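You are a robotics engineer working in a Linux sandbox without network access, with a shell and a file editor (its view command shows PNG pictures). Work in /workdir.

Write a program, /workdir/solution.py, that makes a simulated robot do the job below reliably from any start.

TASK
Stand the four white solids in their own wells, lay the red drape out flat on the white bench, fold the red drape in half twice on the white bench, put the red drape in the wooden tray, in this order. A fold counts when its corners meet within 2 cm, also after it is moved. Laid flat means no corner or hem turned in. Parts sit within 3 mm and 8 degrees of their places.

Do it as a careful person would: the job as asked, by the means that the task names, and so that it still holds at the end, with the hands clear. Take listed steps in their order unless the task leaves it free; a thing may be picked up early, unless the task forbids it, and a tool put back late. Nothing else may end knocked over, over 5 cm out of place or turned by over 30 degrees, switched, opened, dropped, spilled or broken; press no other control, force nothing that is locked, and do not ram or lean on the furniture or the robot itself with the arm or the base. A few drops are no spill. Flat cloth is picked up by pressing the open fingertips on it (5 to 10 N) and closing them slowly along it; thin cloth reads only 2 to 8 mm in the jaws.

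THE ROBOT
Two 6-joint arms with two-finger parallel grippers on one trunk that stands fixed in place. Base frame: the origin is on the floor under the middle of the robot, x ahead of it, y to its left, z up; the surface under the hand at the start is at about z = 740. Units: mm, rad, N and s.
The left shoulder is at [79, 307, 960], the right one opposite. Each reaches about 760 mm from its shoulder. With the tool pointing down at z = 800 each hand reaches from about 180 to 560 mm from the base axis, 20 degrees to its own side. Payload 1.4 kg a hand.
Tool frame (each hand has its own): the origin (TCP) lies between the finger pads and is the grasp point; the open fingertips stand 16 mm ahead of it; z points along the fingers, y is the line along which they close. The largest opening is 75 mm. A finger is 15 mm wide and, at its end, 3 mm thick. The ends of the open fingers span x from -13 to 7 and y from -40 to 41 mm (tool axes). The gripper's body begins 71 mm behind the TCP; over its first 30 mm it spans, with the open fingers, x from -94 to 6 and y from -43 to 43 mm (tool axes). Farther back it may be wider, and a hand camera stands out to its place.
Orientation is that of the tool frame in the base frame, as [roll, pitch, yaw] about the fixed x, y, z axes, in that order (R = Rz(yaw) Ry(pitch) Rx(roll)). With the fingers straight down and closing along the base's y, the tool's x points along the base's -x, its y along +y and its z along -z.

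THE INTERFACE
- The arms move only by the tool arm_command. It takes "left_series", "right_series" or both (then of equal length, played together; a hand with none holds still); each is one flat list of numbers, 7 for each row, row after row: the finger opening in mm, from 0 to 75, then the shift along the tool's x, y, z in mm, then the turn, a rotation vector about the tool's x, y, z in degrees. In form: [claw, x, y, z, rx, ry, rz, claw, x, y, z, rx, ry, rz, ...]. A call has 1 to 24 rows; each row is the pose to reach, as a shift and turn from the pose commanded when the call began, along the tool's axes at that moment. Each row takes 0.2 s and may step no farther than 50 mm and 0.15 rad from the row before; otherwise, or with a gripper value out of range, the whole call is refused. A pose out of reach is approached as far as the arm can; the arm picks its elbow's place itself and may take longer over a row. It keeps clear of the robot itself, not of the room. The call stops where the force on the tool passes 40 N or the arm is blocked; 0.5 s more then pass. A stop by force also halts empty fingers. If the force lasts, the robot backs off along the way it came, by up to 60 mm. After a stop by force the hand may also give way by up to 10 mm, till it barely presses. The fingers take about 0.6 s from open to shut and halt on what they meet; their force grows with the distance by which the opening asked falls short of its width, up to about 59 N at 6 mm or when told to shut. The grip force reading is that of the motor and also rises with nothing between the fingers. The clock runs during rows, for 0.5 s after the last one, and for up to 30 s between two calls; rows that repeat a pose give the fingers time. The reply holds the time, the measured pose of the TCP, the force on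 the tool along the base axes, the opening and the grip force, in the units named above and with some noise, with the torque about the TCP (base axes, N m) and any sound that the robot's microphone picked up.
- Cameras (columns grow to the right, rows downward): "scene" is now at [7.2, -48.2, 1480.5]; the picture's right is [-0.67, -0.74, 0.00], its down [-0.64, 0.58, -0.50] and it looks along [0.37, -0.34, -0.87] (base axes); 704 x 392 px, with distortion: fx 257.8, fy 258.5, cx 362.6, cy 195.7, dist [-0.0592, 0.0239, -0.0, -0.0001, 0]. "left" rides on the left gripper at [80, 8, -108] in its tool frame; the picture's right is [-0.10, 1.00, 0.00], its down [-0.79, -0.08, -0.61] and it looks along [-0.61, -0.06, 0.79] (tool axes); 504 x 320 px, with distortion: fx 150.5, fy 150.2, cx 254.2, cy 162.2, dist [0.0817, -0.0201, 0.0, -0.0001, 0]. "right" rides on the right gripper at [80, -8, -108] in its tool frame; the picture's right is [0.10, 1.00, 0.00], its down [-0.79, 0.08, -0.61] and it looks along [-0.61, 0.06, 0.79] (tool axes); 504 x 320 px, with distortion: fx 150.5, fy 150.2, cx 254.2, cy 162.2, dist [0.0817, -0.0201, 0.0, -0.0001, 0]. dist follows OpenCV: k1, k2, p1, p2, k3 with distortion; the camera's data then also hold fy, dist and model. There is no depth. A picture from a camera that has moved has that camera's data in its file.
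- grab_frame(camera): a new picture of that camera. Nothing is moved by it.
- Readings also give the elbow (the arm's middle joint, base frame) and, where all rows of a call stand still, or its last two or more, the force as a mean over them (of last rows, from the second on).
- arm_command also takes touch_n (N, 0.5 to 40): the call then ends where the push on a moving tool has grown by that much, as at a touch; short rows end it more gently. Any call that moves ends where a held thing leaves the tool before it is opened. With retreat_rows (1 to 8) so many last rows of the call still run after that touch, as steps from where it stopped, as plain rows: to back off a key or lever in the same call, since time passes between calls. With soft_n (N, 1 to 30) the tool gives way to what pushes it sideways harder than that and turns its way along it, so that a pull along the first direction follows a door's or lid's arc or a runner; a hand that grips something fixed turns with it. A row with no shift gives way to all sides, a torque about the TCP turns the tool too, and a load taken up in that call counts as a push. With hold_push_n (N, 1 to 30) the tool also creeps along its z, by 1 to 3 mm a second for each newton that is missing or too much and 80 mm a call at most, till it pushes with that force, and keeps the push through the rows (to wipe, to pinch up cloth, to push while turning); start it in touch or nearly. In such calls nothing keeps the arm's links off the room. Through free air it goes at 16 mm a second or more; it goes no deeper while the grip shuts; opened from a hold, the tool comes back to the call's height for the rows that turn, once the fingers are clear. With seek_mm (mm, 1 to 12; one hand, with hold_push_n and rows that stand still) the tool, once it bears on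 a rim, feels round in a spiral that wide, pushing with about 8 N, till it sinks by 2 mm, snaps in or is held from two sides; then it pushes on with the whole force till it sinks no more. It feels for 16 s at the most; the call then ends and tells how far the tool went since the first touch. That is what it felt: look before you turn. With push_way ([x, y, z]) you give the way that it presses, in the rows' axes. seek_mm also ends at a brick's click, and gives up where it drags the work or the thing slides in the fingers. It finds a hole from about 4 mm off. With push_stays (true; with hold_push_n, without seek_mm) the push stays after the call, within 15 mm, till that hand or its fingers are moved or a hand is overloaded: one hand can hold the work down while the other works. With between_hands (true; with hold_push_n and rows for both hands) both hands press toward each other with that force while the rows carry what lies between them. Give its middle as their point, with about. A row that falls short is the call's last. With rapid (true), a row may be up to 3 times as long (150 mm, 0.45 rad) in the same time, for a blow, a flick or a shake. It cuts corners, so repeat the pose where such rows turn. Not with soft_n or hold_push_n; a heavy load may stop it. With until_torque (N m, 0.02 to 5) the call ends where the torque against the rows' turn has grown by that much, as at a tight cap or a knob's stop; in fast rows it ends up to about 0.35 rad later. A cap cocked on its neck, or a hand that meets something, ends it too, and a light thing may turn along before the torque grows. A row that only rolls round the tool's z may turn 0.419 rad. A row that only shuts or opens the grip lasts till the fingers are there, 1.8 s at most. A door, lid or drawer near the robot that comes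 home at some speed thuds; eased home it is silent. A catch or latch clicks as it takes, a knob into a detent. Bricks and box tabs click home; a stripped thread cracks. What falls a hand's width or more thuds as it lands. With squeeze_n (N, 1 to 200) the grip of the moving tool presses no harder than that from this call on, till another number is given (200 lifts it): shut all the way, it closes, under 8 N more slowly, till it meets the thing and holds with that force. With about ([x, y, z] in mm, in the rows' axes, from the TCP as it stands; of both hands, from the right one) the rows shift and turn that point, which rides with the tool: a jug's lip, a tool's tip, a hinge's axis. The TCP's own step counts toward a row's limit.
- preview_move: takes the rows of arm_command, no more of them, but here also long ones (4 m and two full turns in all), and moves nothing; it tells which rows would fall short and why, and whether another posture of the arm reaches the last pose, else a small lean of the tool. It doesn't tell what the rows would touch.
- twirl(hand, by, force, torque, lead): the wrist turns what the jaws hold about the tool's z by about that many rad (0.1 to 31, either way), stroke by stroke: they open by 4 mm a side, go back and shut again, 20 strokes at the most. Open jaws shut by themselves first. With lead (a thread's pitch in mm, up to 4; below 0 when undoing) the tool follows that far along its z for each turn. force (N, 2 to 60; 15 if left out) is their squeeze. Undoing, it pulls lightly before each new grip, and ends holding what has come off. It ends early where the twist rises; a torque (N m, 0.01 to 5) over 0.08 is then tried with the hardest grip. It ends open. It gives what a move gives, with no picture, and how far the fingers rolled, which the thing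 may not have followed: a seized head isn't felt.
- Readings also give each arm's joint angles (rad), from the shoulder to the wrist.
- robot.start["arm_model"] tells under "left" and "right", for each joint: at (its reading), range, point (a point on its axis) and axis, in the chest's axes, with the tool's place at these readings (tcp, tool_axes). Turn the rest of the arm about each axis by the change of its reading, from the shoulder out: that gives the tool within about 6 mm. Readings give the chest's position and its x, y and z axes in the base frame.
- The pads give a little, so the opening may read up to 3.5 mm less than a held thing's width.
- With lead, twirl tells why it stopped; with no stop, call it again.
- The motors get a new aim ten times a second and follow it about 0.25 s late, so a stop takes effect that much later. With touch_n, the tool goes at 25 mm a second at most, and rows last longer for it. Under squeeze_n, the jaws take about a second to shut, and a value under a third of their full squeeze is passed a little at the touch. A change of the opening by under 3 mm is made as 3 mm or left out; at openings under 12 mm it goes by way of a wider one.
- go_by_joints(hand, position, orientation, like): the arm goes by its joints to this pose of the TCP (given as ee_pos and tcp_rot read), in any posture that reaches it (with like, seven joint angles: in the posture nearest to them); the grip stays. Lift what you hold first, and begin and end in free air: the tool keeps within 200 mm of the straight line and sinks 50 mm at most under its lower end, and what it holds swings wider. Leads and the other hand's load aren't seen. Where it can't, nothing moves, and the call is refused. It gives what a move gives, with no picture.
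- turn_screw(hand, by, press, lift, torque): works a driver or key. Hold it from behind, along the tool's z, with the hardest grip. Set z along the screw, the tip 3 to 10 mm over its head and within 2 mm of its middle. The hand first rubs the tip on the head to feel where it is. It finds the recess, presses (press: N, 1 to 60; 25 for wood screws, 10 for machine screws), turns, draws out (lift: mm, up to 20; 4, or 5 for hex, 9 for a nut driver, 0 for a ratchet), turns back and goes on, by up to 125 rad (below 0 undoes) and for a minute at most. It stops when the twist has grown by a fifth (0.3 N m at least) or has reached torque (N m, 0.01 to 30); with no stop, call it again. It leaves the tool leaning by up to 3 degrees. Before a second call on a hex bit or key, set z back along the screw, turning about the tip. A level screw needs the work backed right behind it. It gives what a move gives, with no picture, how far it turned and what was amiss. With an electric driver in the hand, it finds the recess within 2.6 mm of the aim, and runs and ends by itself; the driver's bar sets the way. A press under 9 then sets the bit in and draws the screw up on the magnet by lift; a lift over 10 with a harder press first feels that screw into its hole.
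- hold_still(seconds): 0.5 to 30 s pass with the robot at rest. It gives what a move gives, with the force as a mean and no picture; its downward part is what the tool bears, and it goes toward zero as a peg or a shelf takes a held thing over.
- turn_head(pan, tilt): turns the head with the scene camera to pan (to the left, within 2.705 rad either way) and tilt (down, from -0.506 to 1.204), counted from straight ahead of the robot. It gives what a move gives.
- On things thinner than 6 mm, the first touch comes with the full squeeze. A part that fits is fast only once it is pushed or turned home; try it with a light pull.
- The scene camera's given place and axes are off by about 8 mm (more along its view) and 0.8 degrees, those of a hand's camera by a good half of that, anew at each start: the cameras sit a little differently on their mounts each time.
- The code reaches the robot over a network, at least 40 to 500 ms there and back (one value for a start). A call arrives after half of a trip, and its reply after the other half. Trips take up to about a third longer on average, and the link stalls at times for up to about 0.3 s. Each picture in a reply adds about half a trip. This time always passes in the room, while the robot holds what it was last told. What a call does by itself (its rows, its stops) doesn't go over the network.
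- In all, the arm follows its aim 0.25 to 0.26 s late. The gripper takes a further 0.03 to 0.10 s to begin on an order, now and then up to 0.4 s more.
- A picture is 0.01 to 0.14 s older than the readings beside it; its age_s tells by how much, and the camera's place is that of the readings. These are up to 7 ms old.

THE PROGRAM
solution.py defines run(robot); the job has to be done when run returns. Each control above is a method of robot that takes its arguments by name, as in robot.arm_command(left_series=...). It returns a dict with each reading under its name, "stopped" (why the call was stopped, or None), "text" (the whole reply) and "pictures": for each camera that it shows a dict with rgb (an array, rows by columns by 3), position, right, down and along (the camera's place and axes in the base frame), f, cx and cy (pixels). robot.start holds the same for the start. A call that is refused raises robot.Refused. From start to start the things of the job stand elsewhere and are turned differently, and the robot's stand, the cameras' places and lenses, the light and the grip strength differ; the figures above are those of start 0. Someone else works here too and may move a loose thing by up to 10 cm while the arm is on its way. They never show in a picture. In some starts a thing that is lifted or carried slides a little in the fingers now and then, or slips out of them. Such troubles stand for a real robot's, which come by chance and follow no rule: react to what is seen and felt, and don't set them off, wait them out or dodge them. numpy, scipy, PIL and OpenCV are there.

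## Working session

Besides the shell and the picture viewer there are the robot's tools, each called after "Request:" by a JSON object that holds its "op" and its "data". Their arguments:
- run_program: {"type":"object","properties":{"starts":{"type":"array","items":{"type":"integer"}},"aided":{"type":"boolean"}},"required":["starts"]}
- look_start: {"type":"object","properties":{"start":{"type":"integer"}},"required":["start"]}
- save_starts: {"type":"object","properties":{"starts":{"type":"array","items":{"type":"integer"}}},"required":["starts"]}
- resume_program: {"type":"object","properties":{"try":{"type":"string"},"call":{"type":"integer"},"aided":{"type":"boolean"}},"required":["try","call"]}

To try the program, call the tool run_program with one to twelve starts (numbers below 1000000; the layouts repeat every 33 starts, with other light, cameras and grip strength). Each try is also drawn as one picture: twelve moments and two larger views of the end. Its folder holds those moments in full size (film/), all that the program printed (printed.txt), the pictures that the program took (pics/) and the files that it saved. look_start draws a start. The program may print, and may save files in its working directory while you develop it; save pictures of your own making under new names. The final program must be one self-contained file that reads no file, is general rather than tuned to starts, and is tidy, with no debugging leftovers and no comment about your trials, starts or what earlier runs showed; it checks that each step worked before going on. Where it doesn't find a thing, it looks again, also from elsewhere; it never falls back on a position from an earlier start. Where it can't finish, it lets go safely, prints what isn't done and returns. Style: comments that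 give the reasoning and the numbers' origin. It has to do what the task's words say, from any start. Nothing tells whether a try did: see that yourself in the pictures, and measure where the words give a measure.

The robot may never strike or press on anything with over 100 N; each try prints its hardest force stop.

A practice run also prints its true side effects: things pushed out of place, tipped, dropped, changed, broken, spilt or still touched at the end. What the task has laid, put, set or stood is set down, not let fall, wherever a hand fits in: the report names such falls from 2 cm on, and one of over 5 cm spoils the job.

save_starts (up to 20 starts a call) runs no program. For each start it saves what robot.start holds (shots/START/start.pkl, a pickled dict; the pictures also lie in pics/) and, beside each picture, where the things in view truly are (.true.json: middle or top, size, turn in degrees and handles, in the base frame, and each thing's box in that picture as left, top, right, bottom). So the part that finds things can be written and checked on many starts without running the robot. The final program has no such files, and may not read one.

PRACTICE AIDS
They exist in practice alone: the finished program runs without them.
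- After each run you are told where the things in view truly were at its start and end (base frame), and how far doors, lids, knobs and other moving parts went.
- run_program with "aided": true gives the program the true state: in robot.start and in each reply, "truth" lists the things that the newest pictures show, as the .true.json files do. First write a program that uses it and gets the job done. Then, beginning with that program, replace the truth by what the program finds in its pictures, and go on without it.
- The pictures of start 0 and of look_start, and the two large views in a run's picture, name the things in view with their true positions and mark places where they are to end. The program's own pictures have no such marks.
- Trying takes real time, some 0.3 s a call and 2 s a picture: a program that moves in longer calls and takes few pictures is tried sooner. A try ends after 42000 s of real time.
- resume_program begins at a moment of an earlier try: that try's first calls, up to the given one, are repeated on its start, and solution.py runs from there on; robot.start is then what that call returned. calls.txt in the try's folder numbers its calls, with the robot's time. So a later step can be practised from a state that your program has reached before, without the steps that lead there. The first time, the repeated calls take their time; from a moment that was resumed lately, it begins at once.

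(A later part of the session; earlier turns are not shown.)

```bash
cd /workdir; cat src/85_fold.py
```

```text
# --------------------------------------------------------- folding the drape

STRIP = Prism("drape", 4, HALF, 0.1, length=DRAPE)
TURNED_STRIP = Prism("drape", 4, DRAPE, 0.1, length=HALF)
PACKET = Prism("drape", 4, HALF, 0.1)  # its x axis points away from the last fold
DABS = 125.0  # from the middle of the once folded drape to the fingertips that slide it
MARGIN = 23.0  # from the free hems to the fingers; farther in, the lower layer lies too firmly to buckle
# The openings down to which the fingers gather, and their push. The lower of two layers needs
# over 7 N to buckle, and once it has, so much would draw a second fold in.
GATHER = (36.0, 13.0), (20.0, 5.0)
HELD_AT = HALF + 6  # the height of the fingertips at which the lifted halves hang just clear


def crowding(cell, sheet, tray):
    """A cost for the room that a sheet lacks."""
    corners = sheet.place(sheet.corners)
    lacks = [ROOM - room_round(sheet, [cell.holder]), ROOM / 2 - room_round(sheet, [cell.board]),
             ROOM - room_round(sheet, [tray]), ROOM - cell.edge_gap(corners).min(), 205 - corners[:, 0].min()]
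    return np.square(np.maximum(lacks, 0) / 8).sum()


def side_middles(sheet):
    return sheet.p + np.outer((1, -1), sheet.depths[0] * sheet.R[:, 1])


def check_fold(quad, width, most=14.0, bluntest=14.0):
    """Layers that don't cover each other show as an outline that is too large, or not square."""
    sides("fold1" if width > HALF else "fold2")  # dev
    excess = abs(quad.lengths - [HALF - 2, width - 1, HALF - 2, width - 1])
    print("   check %.0f" % max(excess.max(), quad.blunt.max(), quad.waves.max()))  # dev
    print(f"The fold's sides are off by {excess.max():.0f} mm, its corners by {quad.blunt.round()} mm.")
    if max(excess.max(), quad.waves.max()) > most or any(quad.blunt > bluntest):
        raise Failed("the corners of the fold do not meet")


class Folding:
    """The third step: two folds.

    Each time, both hands lift the middle line. The halves fall together by their weight, and
    are drawn onto the bench as one. The corners are never pinched, so they stay flat.
    """

    def __init__(self, hands, site):
        self.cell, self.hands, self.site = hands.cell, hands, site
        self.yaw = site.yaw  # across the first fold

    def quad(self, yaw):
        return Quad(Outline(self.cell.glance()), yaw)

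    def lift(self, yaw, goal):
        """Lift the middle line, which lies across yaw, over the far side of goal; gives its length when taut."""
        hands = self.hands
        span = norm(fingertips(self.cell.left.goal) - fingertips(self.cell.right.goal))
        hands.raise_both(120, rest=0)
        hands.carry(hands.abreast(goal, span, (150, HELD_AT)), rz(goal.yaw - yaw), step=20)
        return hands.stretch(span + 30)

    def leave(self, goal):
        """Let go of the fold, and look at what has been laid."""
        self.hands.release(-goal.R[:, 0], 24, np.outer((-20, -45), goal.R[:, 0]) + 12 * UP)
        quad = self.quad(goal.yaw)
        show(quad.outline.view, [], "folded"); trace(self.cell, "folded", goal, False); keep(self.cell, site=(self.site.p, self.site.R), yaw=goal.yaw)  # dev
        return quad

    def first(self):
        cell, hands, quad = self.cell, self.hands, self.quad(self.site.yaw)
        strips = [STRIP.at([x, self.site.p[1] + y, BENCH_Z], self.site.R)
                  for x, y in itertools.product(range(410, 451, 10), range(-100, 101, 10))]
        goal = min(strips, key=lambda strip: (
            crowding(cell, strip, cell.tray) + (strip.p[1] / 200) ** 2 + (strip.p[0] - 420) ** 2 / 900))
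        span = self.lift(self.gather(quad, Pleat.margin), goal)
        hands.carry(hands.abreast(goal, span, (150, HELD_AT)), step=10, rest=4)
        trace(cell, "hang", goal, False)  # dev
        # The way down begins shallow, so that a corner that hangs ahead is brushed back, not run over.
        hands.carry(hands.abreast(goal, span, (135, 186), (55, 152), (-42, 42), (-62, 20), (-105, 20)),
                    tilted(-goal.R[:, 0], 45), step=16)
        check_fold(self.leave(goal), DRAPE)

    def can_halve(self, left, right):
        return self.hands.pair(*zip(middle_pleats(left, right, (Pleat.margin, MARGIN))))

    def turned_places(self, quad):
        """Where both hands get at the middle of the once folded drape side by side, the best first."""
        def cost(sheet):
            halfway = sheet.at((sheet.p + quad.p) / 2, rz((sheet.yaw + heading(quad.out[0])) / 2))
            return (sum(crowding(self.cell, place, self.cell.tray) for place in (sheet, halfway))
                    + np.square([norm(sheet.p - quad.p) / 80, (sheet.yaw - 0.5) / 0.25,
                                 max(0, sheet.p[1] - 40) / 70]).sum())

        places = [TURNED_STRIP.at([x, quad.p[1] + y, BENCH_Z], rz(np.radians(yaw))) for x, y, yaw in itertools.product(
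            range(380, 461, 20), range(-120, 121, 20), range(0, 46, 5))]
        # It comes to lie a little off its aim.
        for aside, sheet in itertools.product((25, 10), sorted(places, key=cost)[:150]):
            if all(self.can_halve(*side_middles(sheet.at(sheet.p + [12, y, 0], rz(sheet.yaw + turn))))
                   for y, turn in itertools.product((aside, -aside), (0.1, 0.0))):
                yield sheet

    def second(self):
        """Turn the once folded drape till both hands get at its middle, and halve it."""
        for _ in range(4):
            quad = self.quad(self.yaw)
            along = unit(quad.middles[0] - quad.middles[2])
            if self.yaw != self.site.yaw and self.can_halve(*quad.middles[1::2]):
                return self.finish(heading(along))
            goal = next(self.turned_places(quad), None)
            if not goal:
                break
            print("   turned", goal.p[:2], round(np.degrees(goal.yaw)))  # dev
            self.hands.draw(quad.outline, quad.p + np.outer((DABS, -DABS), along), goal.p, goal.yaw - heading(along))
            self.yaw = goal.yaw - np.pi / 2
            keep(self.cell, site=(self.site.p, self.site.R), yaw=goal.yaw)  # dev
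        raise Failed("there is no room for the second fold")

    def off_middle(self, quad, pleats):
        """How far along their way the true middle of each side lies from the pleats on it.

        The head's camera and a hand disagree by some 3 mm, so each hand also looks at the ends of its side.
        """
        hands, way = self.hands, pleats[0].way
        inward, offs, shifts = np.outer((1, -1), unit(pleats[1].p - pleats[0].p)), np.zeros(2), ([], [])
        for sign in 1, -1:
            hands.hover(hands.pair(*([MiddlePleat(pleat.inner + sign * far * way, way, far / 200)
                                      for far in (100, 50, 0)]
                                     for pleat in pleats)))
            for i, arm in enumerate(self.cell.arms):
                view, end = self.cell.look(arm), pleats[i].p + sign * quad.lengths[2 * i] / 2 * way - 8 * inward[i]
                show(view, [], "end" + view.camera.name[0], [[end]], 1)  # dev
                afar = quad.outline.edge(end, sign * way, inward[i]) or 0.0
                offs[i] += sign * afar / 2
                # A slanting view takes an edge that stands up for one that lies farther off.
                if unit(view.p - end)[2] > 0.6 and view.red.mean() > 0.05:
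                    near = Outline(view).edge(end, sign * way, inward[i])
                    shifts[i].extend([] if near is None else [sign * (near - afar)])
        print("   ends", offs, *map(np.array, shifts))  # dev
        return offs + [np.mean(shift or 0) for shift in shifts]

    def gather(self, quad, margin):
        """Pleat the middle line of a quad; gives the yaw across it."""
        cell, hands = self.cell, self.hands
        pleats = middle_pleats(*quad.middles[::2], (Pleat.margin, margin))
        grips, way = hands.pair(*zip(pleats)), pleats[0].way
        if not grips:
            raise Failed("the middle of the drape is out of reach")
        trace(cell, "before", STRIP.at(at_height(quad.p, BENCH_Z), rz(heading(way))), False)  # dev
        # The cloth kinks every 17 mm, and the ridge only forms at the middle kink if the fingers
        # stand within 6 mm of it.
        grips = [Grip(grip.arm, MiddlePleat(grip.pinch.inner + off * way, way), grip.yaw, grip.lean)
                 for grip, off in zip(grips, self.off_middle(quad, pleats))]
        hands.approach(grips, quad.outline)
        self.raise_ridge(grips)
        self.raise_ridge([grip for grip in grips if grip.arm.width < EMPTY])
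        return heading(way)

    def raise_ridge(self, grips):
        """Gather the cloth under the fingers; they are lifted off it for the last of their way."""
        cell, arms = self.cell, [grip.arm for grip in grips]
        if not grips:
            return
        # The right hand rests on the free hems while the left one is set down again; loose layers bed down meanwhile.
        self.hands.press(grips, GATHER[0][1], within=1.6, twice=grips[:-1])
        trace(cell, "pressed", look=False)  # dev
        for opening, force in GATHER:
            cell.stay(arms, 3, push=-force * UP, claw=opening, rest=1)
        cell.play({arm: arm.line(arm.goal[0] + 1.5 * UP, rows=2) for arm in arms})
        cell.stay(arms, 2, claw=0.0)
        trace(cell, "shut", look=False)  # dev
        self.hands.held.update({grip.arm: grip for grip in grips})
        cell.play({arm: arm.line(arm.goal[0] + 14 * UP, step=7) for arm in arms})

    def finish(self, yaw):
        cell, hands, quad = self.cell, self.hands, self.quad(yaw)
        packets = [PACKET.at([x, y, BENCH_Z], rz(np.radians(turn)))
                   for x, y, turn in itertools.product(range(380, 421, 10), range(-240, 101, 20), range(0, 26, 5))]
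        # Off to the right, the hands hold the drape more upright if it faces the robot.
        goal = min(packets, key=lambda packet: (
            sum(crowding(cell, packet.at(packet.place(x * level(0))), cell.tray) for x in (-30, 120))
            + np.square([packet.p[1] / 100, (packet.p[0] - 380) / 25, (packet.yaw + packet.p[1] / 800) / 0.15]).sum()))
        print("   packet", goal.p[:2], round(np.degrees(goal.yaw)))  # dev
        # Four layers hang fanned out by some 40 mm, less from a slack fold and from hands that lean the way they go.
        span = self.lift(self.gather(quad, MARGIN), goal) - 10
        hands.carry(hands.abreast(goal, span, (170, HELD_AT + 10)), tilted(-goal.R[:, 0], 45), step=14, rest=0)
        x = next((x for x in (240, 220, 200) if hands.can_hold(hands.abreast(goal, span, (x, HELD_AT)))), 180)
        hands.carry(hands.abreast(goal, span, (x, HELD_AT + 10), (x, HELD_AT)), step=14, rest=5)
        print("   from", x); trace(cell, "hang", goal, False)  # dev
        # The lowest layer lands with a belly, of which a drag over the bench takes out a third of its length.
        descent = np.array([(-10, 182), (-60, 168), (-120, 156), (-260, 36), (-275, 20)]) + (x, 0)
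        hands.carry(hands.abreast(goal, span, *descent, (-105, 20)), step=16)
        check_fold(self.leave(goal), HALF)
        return goal.yaw
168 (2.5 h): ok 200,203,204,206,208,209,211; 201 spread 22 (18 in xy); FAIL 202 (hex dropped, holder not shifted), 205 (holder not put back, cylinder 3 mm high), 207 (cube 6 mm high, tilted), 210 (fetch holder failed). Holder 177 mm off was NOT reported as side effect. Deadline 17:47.

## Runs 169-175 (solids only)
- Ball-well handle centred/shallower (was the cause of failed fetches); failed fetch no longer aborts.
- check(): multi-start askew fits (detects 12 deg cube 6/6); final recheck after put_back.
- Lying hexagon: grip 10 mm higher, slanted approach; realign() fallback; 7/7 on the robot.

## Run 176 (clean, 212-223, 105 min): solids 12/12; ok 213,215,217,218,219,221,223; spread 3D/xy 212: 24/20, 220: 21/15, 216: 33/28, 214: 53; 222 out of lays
```

```bash
cd /workdir; ls; wc -l src/*; cat src/88_stow.py src/90_job.py
```

```text
old
pics
runs
shots
solution.py
src
start0
tools
v
    78 src/00_head.py
   124 src/10_kin.py
   315 src/20_motion.py
   150 src/30_view.py
   189 src/35_body.py
   117 src/40_calib.py
   164 src/45_find_solids.py
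   296 src/50_cell.py
   374 src/60_solids.py
    96 src/65_room.py
   158 src/70_see_drape.py
   589 src/75_hands.py
   321 src/80_spread.py
   189 src/85_fold.py
   118 src/88_stow.py
    96 src/90_job.py
    15 src/x_check.py
   118 src/x_dev.py
     9 src/x_drape.py
     8 src/x_full.py
    21 src/x_job.py
    59 src/x_lay.py
    14 src/x_retry.py
    11 src/x_run.py
    45 src/x_solids.py
  3674 total
# --------------------------------------------------------- stowing the drape

BERTH = TRAY.across / 2 + 60 + HALF / 2  # from the tray's middle to the packet's; the slanted fingers need the 60 mm
TRAY_FLOOR = 5.0
OVER_RIM = 48.0  # the tray's rim is 28 mm high
DRAWN_TO = -66.0  # where the fingertips end on the tray's axis, when the packet is in its middle
SCOOPED = 20.0  # how far the lower fingers slide, from 17 mm before the outline; farther, they roll the fold over


def lip_grips(hands, ends, kind=Scoop, tray=None):
    """Grips on the two pleats by which the last fold was made, given the fold's ends; they still stand up as lips."""
    return hands.pair(*zip(middle_pleats(*ends, (Pleat.margin, MARGIN), kind)), tray=tray)


class Stowing:
    """The last step: both hands draw the packet by its last fold over the tray's rim.

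    Hung up, it would fall apart, and drawn by one hand, its top layer creeps. The hands only work
    side by side toward the robot, so the packet is slid away and the tray is shifted in front of it.
    """

    def __init__(self, hands, yaw):
        self.cell, self.hands, self.yaw = hands.cell, hands, yaw
        self.in_vain = []  # where the packet has been lined up and could not be gripped

    def quad(self, yaw):
        quad = Quad(Outline(self.cell.glance()), yaw)
        self.yaw = heading(quad.middles[3] - quad.middles[1])
        return quad

    def faced(self, tray, yaw):
        """The tray's frame on the bench, with the axis that is nearest to yaw as its x."""
        return tray.at(at_height(tray.p, BENCH_Z), rz(yaw + wrap(tray.yaw - yaw, np.pi / 2)))

    def is_workable(self, frame, tray):
        """Whether both hands get at the packet before a tray that stands so, and at the tray's near side."""
        lip = BERTH - HALF / 2
        stations = (lip + 20, -10, Scoop), (lip + 20, 20, Scoop), (lip - 4, -20, Scoop), (DRAWN_TO + 10, 0, MiddlePleat)
        return all(lip_grips(self.hands, frame.place(np.array([[x, y + HALF / 2, 0], [x, y - HALF / 2, 0]])),
                             kind, tray)
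                   for x, y, kind in stations)

    def plan(self, start):
        """Where the tray and the holder are to stand, and where the packet is to lie."""
        cell, plans = self.cell, []
        for x, y, yaw in itertools.product(range(315, 391, 15), range(-400, 101, 25), np.radians(range(-20, 31, 5))):
            turn = wrap(yaw - cell.tray.yaw, np.pi / 2)
            tray = cell.tray.at([x, y, cell.tray.p[2]], rz(turn) @ cell.tray.R)
            packet = PACKET.at(at_height(tray.p + BERTH * level(yaw), BENCH_Z), rz(yaw))
            reach = norm((near_hem(packet) - [arm.shoulder for arm in cell.arms])[:, :2]).max()
            cost = ((norm(tray.p - cell.tray.p) + norm(packet.p - start.p)) / 150 + abs(turn) / 0.5
                    + crowding(cell, packet, tray) + 3 * pinched(x - 310, 25) + 3 * pinched(LAY_REACH - reach, 70)
                    + 10 * sum(norm(packet.p - p) < 40 for p in self.in_vain))
            plans += [(cost, tray, packet)] * bool(cost < np.inf)
        for _, tray, packet in sorted(plans, key=first):
            way = [packet.at(packet.p + t * (start.p - packet.p), rz(packet.yaw + t * (start.yaw - packet.yaw)))
                   for t in (0.0, 0.25, 0.5, 0.75)]
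            cell.heap = cell.heap.at(at_height(packet.p, cell.heap.p[2]), packet.R)  # by the time the tray moves
            if (all(room_round(thing, way) > 10 for thing in (cell.tray, cell.board))
                    and cell.edge_gap(packet.place(packet.corners)).min() > 10 and can_slide(cell, cell.tray, tray)
                    and self.is_workable(self.faced(tray, packet.yaw), tray) and cell.shift_plan(cell.tray, tray)[0] > 0
                    and self.hands.slide_plan(start.p, packet.p, packet.yaw - start.yaw)):
                holder = nearest_place(cell, cell.holder, 120,
                                       lambda goal: room_round(goal, way) > ROOM / (1 + 2 * (goal is cell.holder)))
                if holder:
                    print("   berth", tray.p[:2], packet.p[:2], round(np.degrees(packet.yaw)), (holder.p - cell.holder.p)[:2])  # dev
                    return tray, holder, packet
        raise Failed("there is no room to draw the drape into the tray")

    def line_up(self, quad):
        cell, (tray, holder, packet) = self.cell, self.plan(PACKET.at(quad.p, rz(self.yaw)))
        cell.shift(cell.holder, holder)
        if norm(packet.p - quad.p) > 15 or abs(packet.yaw - self.yaw) > 0.1:
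            self.hands.slide(quad.outline, quad.p, packet.p, packet.yaw - self.yaw)
            quad = self.quad(packet.yaw)
        if norm(packet.p - quad.p) < 30 and abs(packet.yaw - self.yaw) < 0.2:
            cell.shift(cell.tray, tray.at(tray.p + (quad.p - packet.p) * [1, 1, 0]))

    def pull(self, quad, grips, frame):
        cell, hands = self.cell, self.hands
        hands.approach(grips, quad.outline)
        trace(cell, "over", frame, False)  # dev
        hands.scoop(grips, SCOOPED)
        trace(cell, "clasped", frame, cell.right)  # dev
        span, axis = norm(grips[0].pinch.p - grips[1].pinch.p), frame.R[:, 0]
        hands.carry({grip.arm: [grip.pinch.p + 5 * axis + 20 * UP, grip.pinch.p - 8 * axis + 38 * UP]
                     for grip in grips}, step=10, rest=0)
        trace(cell, "lifted", frame, False)  # dev
        hands.carry(hands.abreast(frame, span, (140, OVER_RIM), (DRAWN_TO + 40, OVER_RIM - 6),
                                  (DRAWN_TO, TRAY_FLOOR + 20)),
                    rz(frame.yaw - self.yaw), step=14)
        trace(cell, "drawn", frame, False)  # dev
        self.yaw = frame.yaw
        hands.release(-axis, 26, [-14 * axis + 18 * UP])

    def run(self):
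        cell, centred = self.cell, False
        for _ in range(9):
            quad = self.quad(self.yaw)
            frame = self.faced(cell.tray, self.yaw)
            ahead, aside, _ = (quad.p - frame.p) @ frame.R
            show(quad.outline.view, [cell.tray], "stow"); trace(cell, "stow", frame, False); print("   ahead %.0f aside %.0f turn %.2f" % (ahead, aside, self.yaw - frame.yaw)); keep(cell, site=(SHEET.p, SHEET.R), yaw=self.yaw)  # dev
            if max(abs(ahead), abs(aside)) < TRAY.across / 2:
                if centred or abs((quad.outline.points - frame.p) @ frame.R)[:, :2].max() < TRAY.across / 2:
                    # The free corners lie at the far right, where one that has turned in blunts the outline.
                    return check_fold(quad, HALF, 18.0, [18, 18, 18, 8])
                # Some of it lies on the rim.
                self.hands.slide(quad.outline, quad.p, frame.p, frame.yaw - self.yaw)
                centred = True
                continue
            if -15 < ahead - BERTH < 25 and abs(aside) < 25 and abs(self.yaw - frame.yaw) < 0.2:
                grips = lip_grips(self.hands, quad.corners[1:3])
                if grips:
                    self.pull(quad, grips, frame)
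                    continue
                self.in_vain.append(quad.p)
            self.line_up(quad)
        raise Failed("the drape would not lie within the tray")
# -------------------------------------------------------------------- the job

STEPS = ["stand the solids in their wells", "lay the drape out flat", "fold the drape twice",
         "put the drape in the tray"]
ATTEMPTS = 5


class Job:
    """The steps in their order, each begun again when it goes wrong."""

    def __init__(self, robot):
        self.cell = Cell(robot)
        self.hands = Hands(self.cell)
        self.seating, self.spreading = Seating(self.cell), Spreading(self.hands)
        self.done = 0  # how many of the steps

    def persist(self, step):
        """Run a step, and again as long as it fails before it has disturbed the drape."""
        for _ in range(3):
            try:
                return step()
            except Moved as trouble:
                print(f"Looking again: {trouble}.")
                self.hands.give_up(self.spreading.site)
        raise Failed("the drape could not be gripped")

    def drape(self):
        for _ in range(ATTEMPTS):
            self.done = 1
            self.spreading.run()
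            try:
                self.done, folding = 2, Folding(self.hands, self.spreading.site)
                sides("flat")  # dev
                self.persist(folding.first)
                stowing = Stowing(self.hands, self.persist(folding.second))
                self.done = 3
                self.persist(stowing.run)
                self.done = 4
                sides("end"); again(self)  # dev
                return
            except Failed as trouble:
                print(f"Laying the drape out again: {trouble}.")
                self.hands.give_up(self.spreading.site)
                self.spreading.folded, self.spreading.by_hem = True, 0
        raise Failed("the drape did not come out right in any attempt")

    def work(self):
        self.cell.survey()
        self.seating.run()
        print("The solids sit in their wells.")
        print("SEATED call", SPY[0].calls, "real %.0f" % (time.time() - T0)); keep(self.cell)  # dev
        self.drape()

    def free_hands(self):
        """After a step has been given up: let go of what is still held, and stand clear."""
        if any(arm.claw == 0 for arm in self.cell.arms):
            self.hands.give_up(self.spreading.site)
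        self.cell.park(self.cell.arms)

    def put_back(self, thing):
        """Slide the tray or the holder back to where it stood, or up to 25 mm short of it if that is easier."""
        cell, home = self.cell, self.cell.homes.get(thing and thing.name)
        if not home:
            return
        cell.glance()
        for short in 25, 10, 0:
            print("   from home", thing.name, (thing.p - home.p)[:2], round(np.degrees(wrap(thing.yaw - home.yaw))))  # dev
            if norm(thing.p - home.p) < 36 and abs(wrap(thing.yaw - home.yaw)) < 0.35:
                break
            goals = [home] + [home.at(home.p + short * level(way)) for way in np.arange(8) * np.pi / 4]
            # It must not stay where it is, so a grip at the very end of the reach is tried too.
            cell.shift(thing, max(goals, key=lambda goal: min(cell.shift_plan(thing, goal)[0], 0.4)
                                  - 0.05 * (goal is not home) + can_slide(cell, thing, goal)), least=-0.8)

    def recheck(self):
        """The drape, or a grip that shifted the holder, may have upset a solid since it was seated."""
        if self.done:
            self.cell.glance()
            self.seating.finish()
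            self.put_back(self.cell.holder)

    def run(self):
        cell = self.cell
        for part in (self.work, self.free_hands, lambda: self.put_back(cell.tray),
                     lambda: self.put_back(cell.holder), self.recheck, self.free_hands):
            try:
                part()
            except (Failed, cell.robot.Refused) as trouble:
                print(f"Giving this up: {trouble}.")
                print(traceback.format_exc())  # dev
        undone = STEPS[:len(cell.seated) < len(SOLIDS)] + STEPS[max(1, self.done):]
        print(f"Not done: {'; '.join(undone)}." if undone else "All steps are done.")


def run(robot):
    Job(robot).run()
```

```bash
cd /workdir; cat src/85_fold.py
```

```text
# --------------------------------------------------------- folding the drape

STRIP = Prism("drape", 4, HALF, 0.1, length=DRAPE)
TURNED_STRIP = Prism("drape", 4, DRAPE, 0.1, length=HALF)
PACKET = Prism("drape", 4, HALF, 0.1)  # its x axis points away from the last fold
DABS = 125.0  # from the middle of the once folded drape to the fingertips that slide it
MARGIN = 23.0  # from the free hems to the fingers; farther in, the lower layer lies too firmly to buckle
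# The openings down to which the fingers gather, and their push. The lower of two layers needs
# over 7 N to buckle, and once it has, so much would draw a second fold in.
GATHER = (36.0, 13.0), (20.0, 5.0)
HELD_AT = HALF + 6  # the height of the fingertips at which the lifted halves hang just clear


def crowding(cell, sheet, tray):
    """A cost for the room that a sheet lacks."""
    corners = sheet.place(sheet.corners)
    lacks = [ROOM - room_round(sheet, [cell.holder]), ROOM / 2 - room_round(sheet, [cell.board]),
             ROOM - room_round(sheet, [tray]), ROOM - cell.edge_gap(corners).min(), 205 - corners[:, 0].min()]
    return np.square(np.maximum(lacks, 0) / 8).sum()


def side_middles(sheet):
    return sheet.p + np.outer((1, -1), sheet.depths[0] * sheet.R[:, 1])


def check_fold(quad, width, most=14.0, bluntest=14.0):
    """Layers that don't cover each other show as an outline that is too large, or not square."""
    sides("fold1" if width > HALF else "fold2")  # dev
    excess = abs(quad.lengths - [HALF - 2, width - 1, HALF - 2, width - 1])
    print("   check %.0f" % max(excess.max(), quad.blunt.max(), quad.waves.max()))  # dev
    print(f"The fold's sides are off by {excess.max():.0f} mm, its corners by {quad.blunt.round()} mm.")
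    if max(excess.max(), quad.waves.max()) > most or any(quad.blunt > bluntest):
        raise Failed("the corners of the fold do not meet")


class Folding:
    """The third step: two folds.

    Each time, both hands lift the middle line. The halves fall together by their weight, and
    are drawn onto the bench as one. The corners are never pinched, so they stay flat.
    """

    def __init__(self, hands, site):
        self.cell, self.hands, self.site = hands.cell, hands, site
        self.yaw = site.yaw  # across the first fold

    def quad(self, yaw):
        return Quad(Outline(self.cell.glance()), yaw)

    def lift(self, yaw, goal):
        """Lift the middle line, which lies across yaw, over the far side of goal; gives its length when taut."""
        hands = self.hands
        span = norm(fingertips(self.cell.left.goal) - fingertips(self.cell.right.goal))
        hands.raise_both(120, rest=0)
        hands.carry(hands.abreast(goal, span, (150, HELD_AT)), rz(goal.yaw - yaw), step=20)
        return hands.stretch(span + 30)

    def leave(self, goal):
        """Let go of the fold, and look at what has been laid."""
        self.hands.release(-goal.R[:, 0], 24, np.outer((-20, -45), goal.R[:, 0]) + 12 * UP)
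        quad = self.quad(goal.yaw)
        show(quad.outline.view, [], "folded"); trace(self.cell, "folded", goal, False); keep(self.cell, site=(self.site.p, self.site.R), yaw=goal.yaw)  # dev
        return quad

    def first(self):
        cell, hands, quad = self.cell, self.hands, self.quad(self.site.yaw)
        strips = [STRIP.at([x, self.site.p[1] + y, BENCH_Z], self.site.R)
                  for x, y in itertools.product(range(410, 451, 10), range(-100, 101, 10))]
        goal = min(strips, key=lambda strip: (
            crowding(cell, strip, cell.tray) + (strip.p[1] / 200) ** 2 + (strip.p[0] - 420) ** 2 / 900))
        span = self.lift(self.gather(quad, Pleat.margin), goal)
        hands.carry(hands.abreast(goal, span, (150, HELD_AT)), step=10, rest=4)
        trace(cell, "hang", goal, False)  # dev
        # The way down begins shallow, so that a corner that hangs ahead is brushed back, not run over.
        hands.carry(hands.abreast(goal, span, (135, 186), (55, 152), (-42, 42), (-62, 20), (-105, 20)),
                    tilted(-goal.R[:, 0], 45), step=16)
        check_fold(self.leave(goal), DRAPE)

    def can_halve(self, left, right):
        return self.hands.pair(*zip(middle_pleats(left, right, (Pleat.margin, MARGIN))))

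    def turned_places(self, quad):
        """Where both hands get at the middle of the once folded drape side by side, the best first."""
        def cost(sheet):
            halfway = sheet.at((sheet.p + quad.p) / 2, rz((sheet.yaw + heading(quad.out[0])) / 2))
            return (sum(crowding(self.cell, place, self.cell.tray) for place in (sheet, halfway))
                    + np.square([norm(sheet.p - quad.p) / 80, (sheet.yaw - 0.5) / 0.25,
                                 max(0, sheet.p[1] - 40) / 70]).sum())

        places = [TURNED_STRIP.at([x, quad.p[1] + y, BENCH_Z], rz(np.radians(yaw))) for x, y, yaw in itertools.product(
            range(380, 461, 20), range(-120, 121, 20), range(0, 46, 5))]
        # It comes to lie a little off its aim.
        for aside, sheet in itertools.product((25, 10), sorted(places, key=cost)[:150]):
            if all(self.can_halve(*side_middles(sheet.at(sheet.p + [12, y, 0], rz(sheet.yaw + turn))))
                   for y, turn in itertools.product((aside, -aside), (0.1, 0.0))):
                yield sheet

    def second(self):
        """Turn the once folded drape till both hands get at its middle, and halve it."""
        for _ in range(4):
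            quad = self.quad(self.yaw)
            along = unit(quad.middles[0] - quad.middles[2])
            if self.yaw != self.site.yaw and self.can_halve(*quad.middles[1::2]):
                return self.finish(heading(along))
            goal = next(self.turned_places(quad), None)
            if not goal:
                break
            print("   turned", goal.p[:2], round(np.degrees(goal.yaw)))  # dev
            self.hands.draw(quad.outline, quad.p + np.outer((DABS, -DABS), along), goal.p, goal.yaw - heading(along))
            self.yaw = goal.yaw - np.pi / 2
            keep(self.cell, site=(self.site.p, self.site.R), yaw=goal.yaw)  # dev
        raise Failed("there is no room for the second fold")

    def off_middle(self, quad, pleats):
        """How far along their way the true middle of each side lies from the pleats on it.

        The head's camera and a hand disagree by some 3 mm, so each hand also looks at the ends of its side.
        """
        hands, way = self.hands, pleats[0].way
        inward, offs, shifts = np.outer((1, -1), unit(pleats[1].p - pleats[0].p)), np.zeros(2), ([], [])
        for sign in 1, -1:
            hands.hover(hands.pair(*([MiddlePleat(pleat.inner + sign * far * way, way, far / 200)
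                                      for far in (100, 50, 0)]
                                     for pleat in pleats)))
            for i, arm in enumerate(self.cell.arms):
                view, end = self.cell.look(arm), pleats[i].p + sign * quad.lengths[2 * i] / 2 * way - 8 * inward[i]
                show(view, [], "end" + view.camera.name[0], [[end]], 1)  # dev
                afar = quad.outline.edge(end, sign * way, inward[i]) or 0.0
                offs[i] += sign * afar / 2
                # A slanting view takes an edge that stands up for one that lies farther off.
                if unit(view.p - end)[2] > 0.6 and view.red.mean() > 0.05:
                    near = Outline(view).edge(end, sign * way, inward[i])
                    shifts[i].extend([] if near is None else [sign * (near - afar)])
        print("   ends", offs, *map(np.array, shifts))  # dev
        return offs + [np.mean(shift or 0) for shift in shifts]

    def gather(self, quad, margin):
        """Pleat the middle line of a quad; gives the yaw across it."""
        cell, hands = self.cell, self.hands
        pleats = middle_pleats(*quad.middles[::2], (Pleat.margin, margin))
        grips, way = hands.pair(*zip(pleats)), pleats[0].way
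        if not grips:
            raise Failed("the middle of the drape is out of reach")
        trace(cell, "before", STRIP.at(at_height(quad.p, BENCH_Z), rz(heading(way))), False)  # dev
        # The cloth kinks every 17 mm, and the ridge only forms at the middle kink if the fingers
        # stand within 6 mm of it.
        grips = [Grip(grip.arm, MiddlePleat(grip.pinch.inner + off * way, way), grip.yaw, grip.lean)
                 for grip, off in zip(grips, self.off_middle(quad, pleats))]
        hands.approach(grips, quad.outline)
        self.raise_ridge(grips)
        self.raise_ridge([grip for grip in grips if grip.arm.width < EMPTY])
        return heading(way)

    def raise_ridge(self, grips):
        """Gather the cloth under the fingers; they are lifted off it for the last of their way."""
        cell, arms = self.cell, [grip.arm for grip in grips]
        if not grips:
            return
        # The right hand rests on the free hems while the left one is set down again; loose layers bed down meanwhile.
        self.hands.press(grips, GATHER[0][1], within=1.6, twice=grips[:-1])
        trace(cell, "pressed", look=False)  # dev
        for opening, force in GATHER:
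            cell.stay(arms, 3, push=-force * UP, claw=opening, rest=1)
        cell.play({arm: arm.line(arm.goal[0] + 1.5 * UP, rows=2) for arm in arms})
        cell.stay(arms, 2, claw=0.0)
        trace(cell, "shut", look=False)  # dev
        self.hands.held.update({grip.arm: grip for grip in grips})
        cell.play({arm: arm.line(arm.goal[0] + 14 * UP, step=7) for arm in arms})

    def finish(self, yaw):
        cell, hands, quad = self.cell, self.hands, self.quad(yaw)
        packets = [PACKET.at([x, y, BENCH_Z], rz(np.radians(turn)))
                   for x, y, turn in itertools.product(range(380, 421, 10), range(-240, 101, 20), range(0, 26, 5))]
        # Off to the right, the hands hold the drape more upright if it faces the robot.
        goal = min(packets, key=lambda packet: (
            sum(crowding(cell, packet.at(packet.place(x * level(0))), cell.tray) for x in (-30, 120))
            + np.square([packet.p[1] / 100, (packet.p[0] - 380) / 25, (packet.yaw + packet.p[1] / 800) / 0.15]).sum()))
        print("   packet", goal.p[:2], round(np.degrees(goal.yaw)))  # dev
        # Four layers hang fanned out by some 40 mm, less from a slack fold and from hands that lean the way they go.
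        span = self.lift(self.gather(quad, MARGIN), goal) - 10
        hands.carry(hands.abreast(goal, span, (170, HELD_AT + 10)), tilted(-goal.R[:, 0], 45), step=14, rest=0)
        x = next((x for x in (240, 220, 200) if hands.can_hold(hands.abreast(goal, span, (x, HELD_AT)))), 180)
        hands.carry(hands.abreast(goal, span, (x, HELD_AT + 10), (x, HELD_AT)), step=14, rest=5)
        print("   from", x); trace(cell, "hang", goal, False)  # dev
        # The lowest layer lands with a belly, of which a drag over the bench takes out a third of its length.
        descent = np.array([(-10, 182), (-60, 168), (-120, 156), (-260, 36), (-275, 20)]) + (x, 0)
        hands.carry(hands.abreast(goal, span, *descent, (-105, 20)), step=16)
        check_fold(self.leave(goal), HALF)
        return goal.yaw
```

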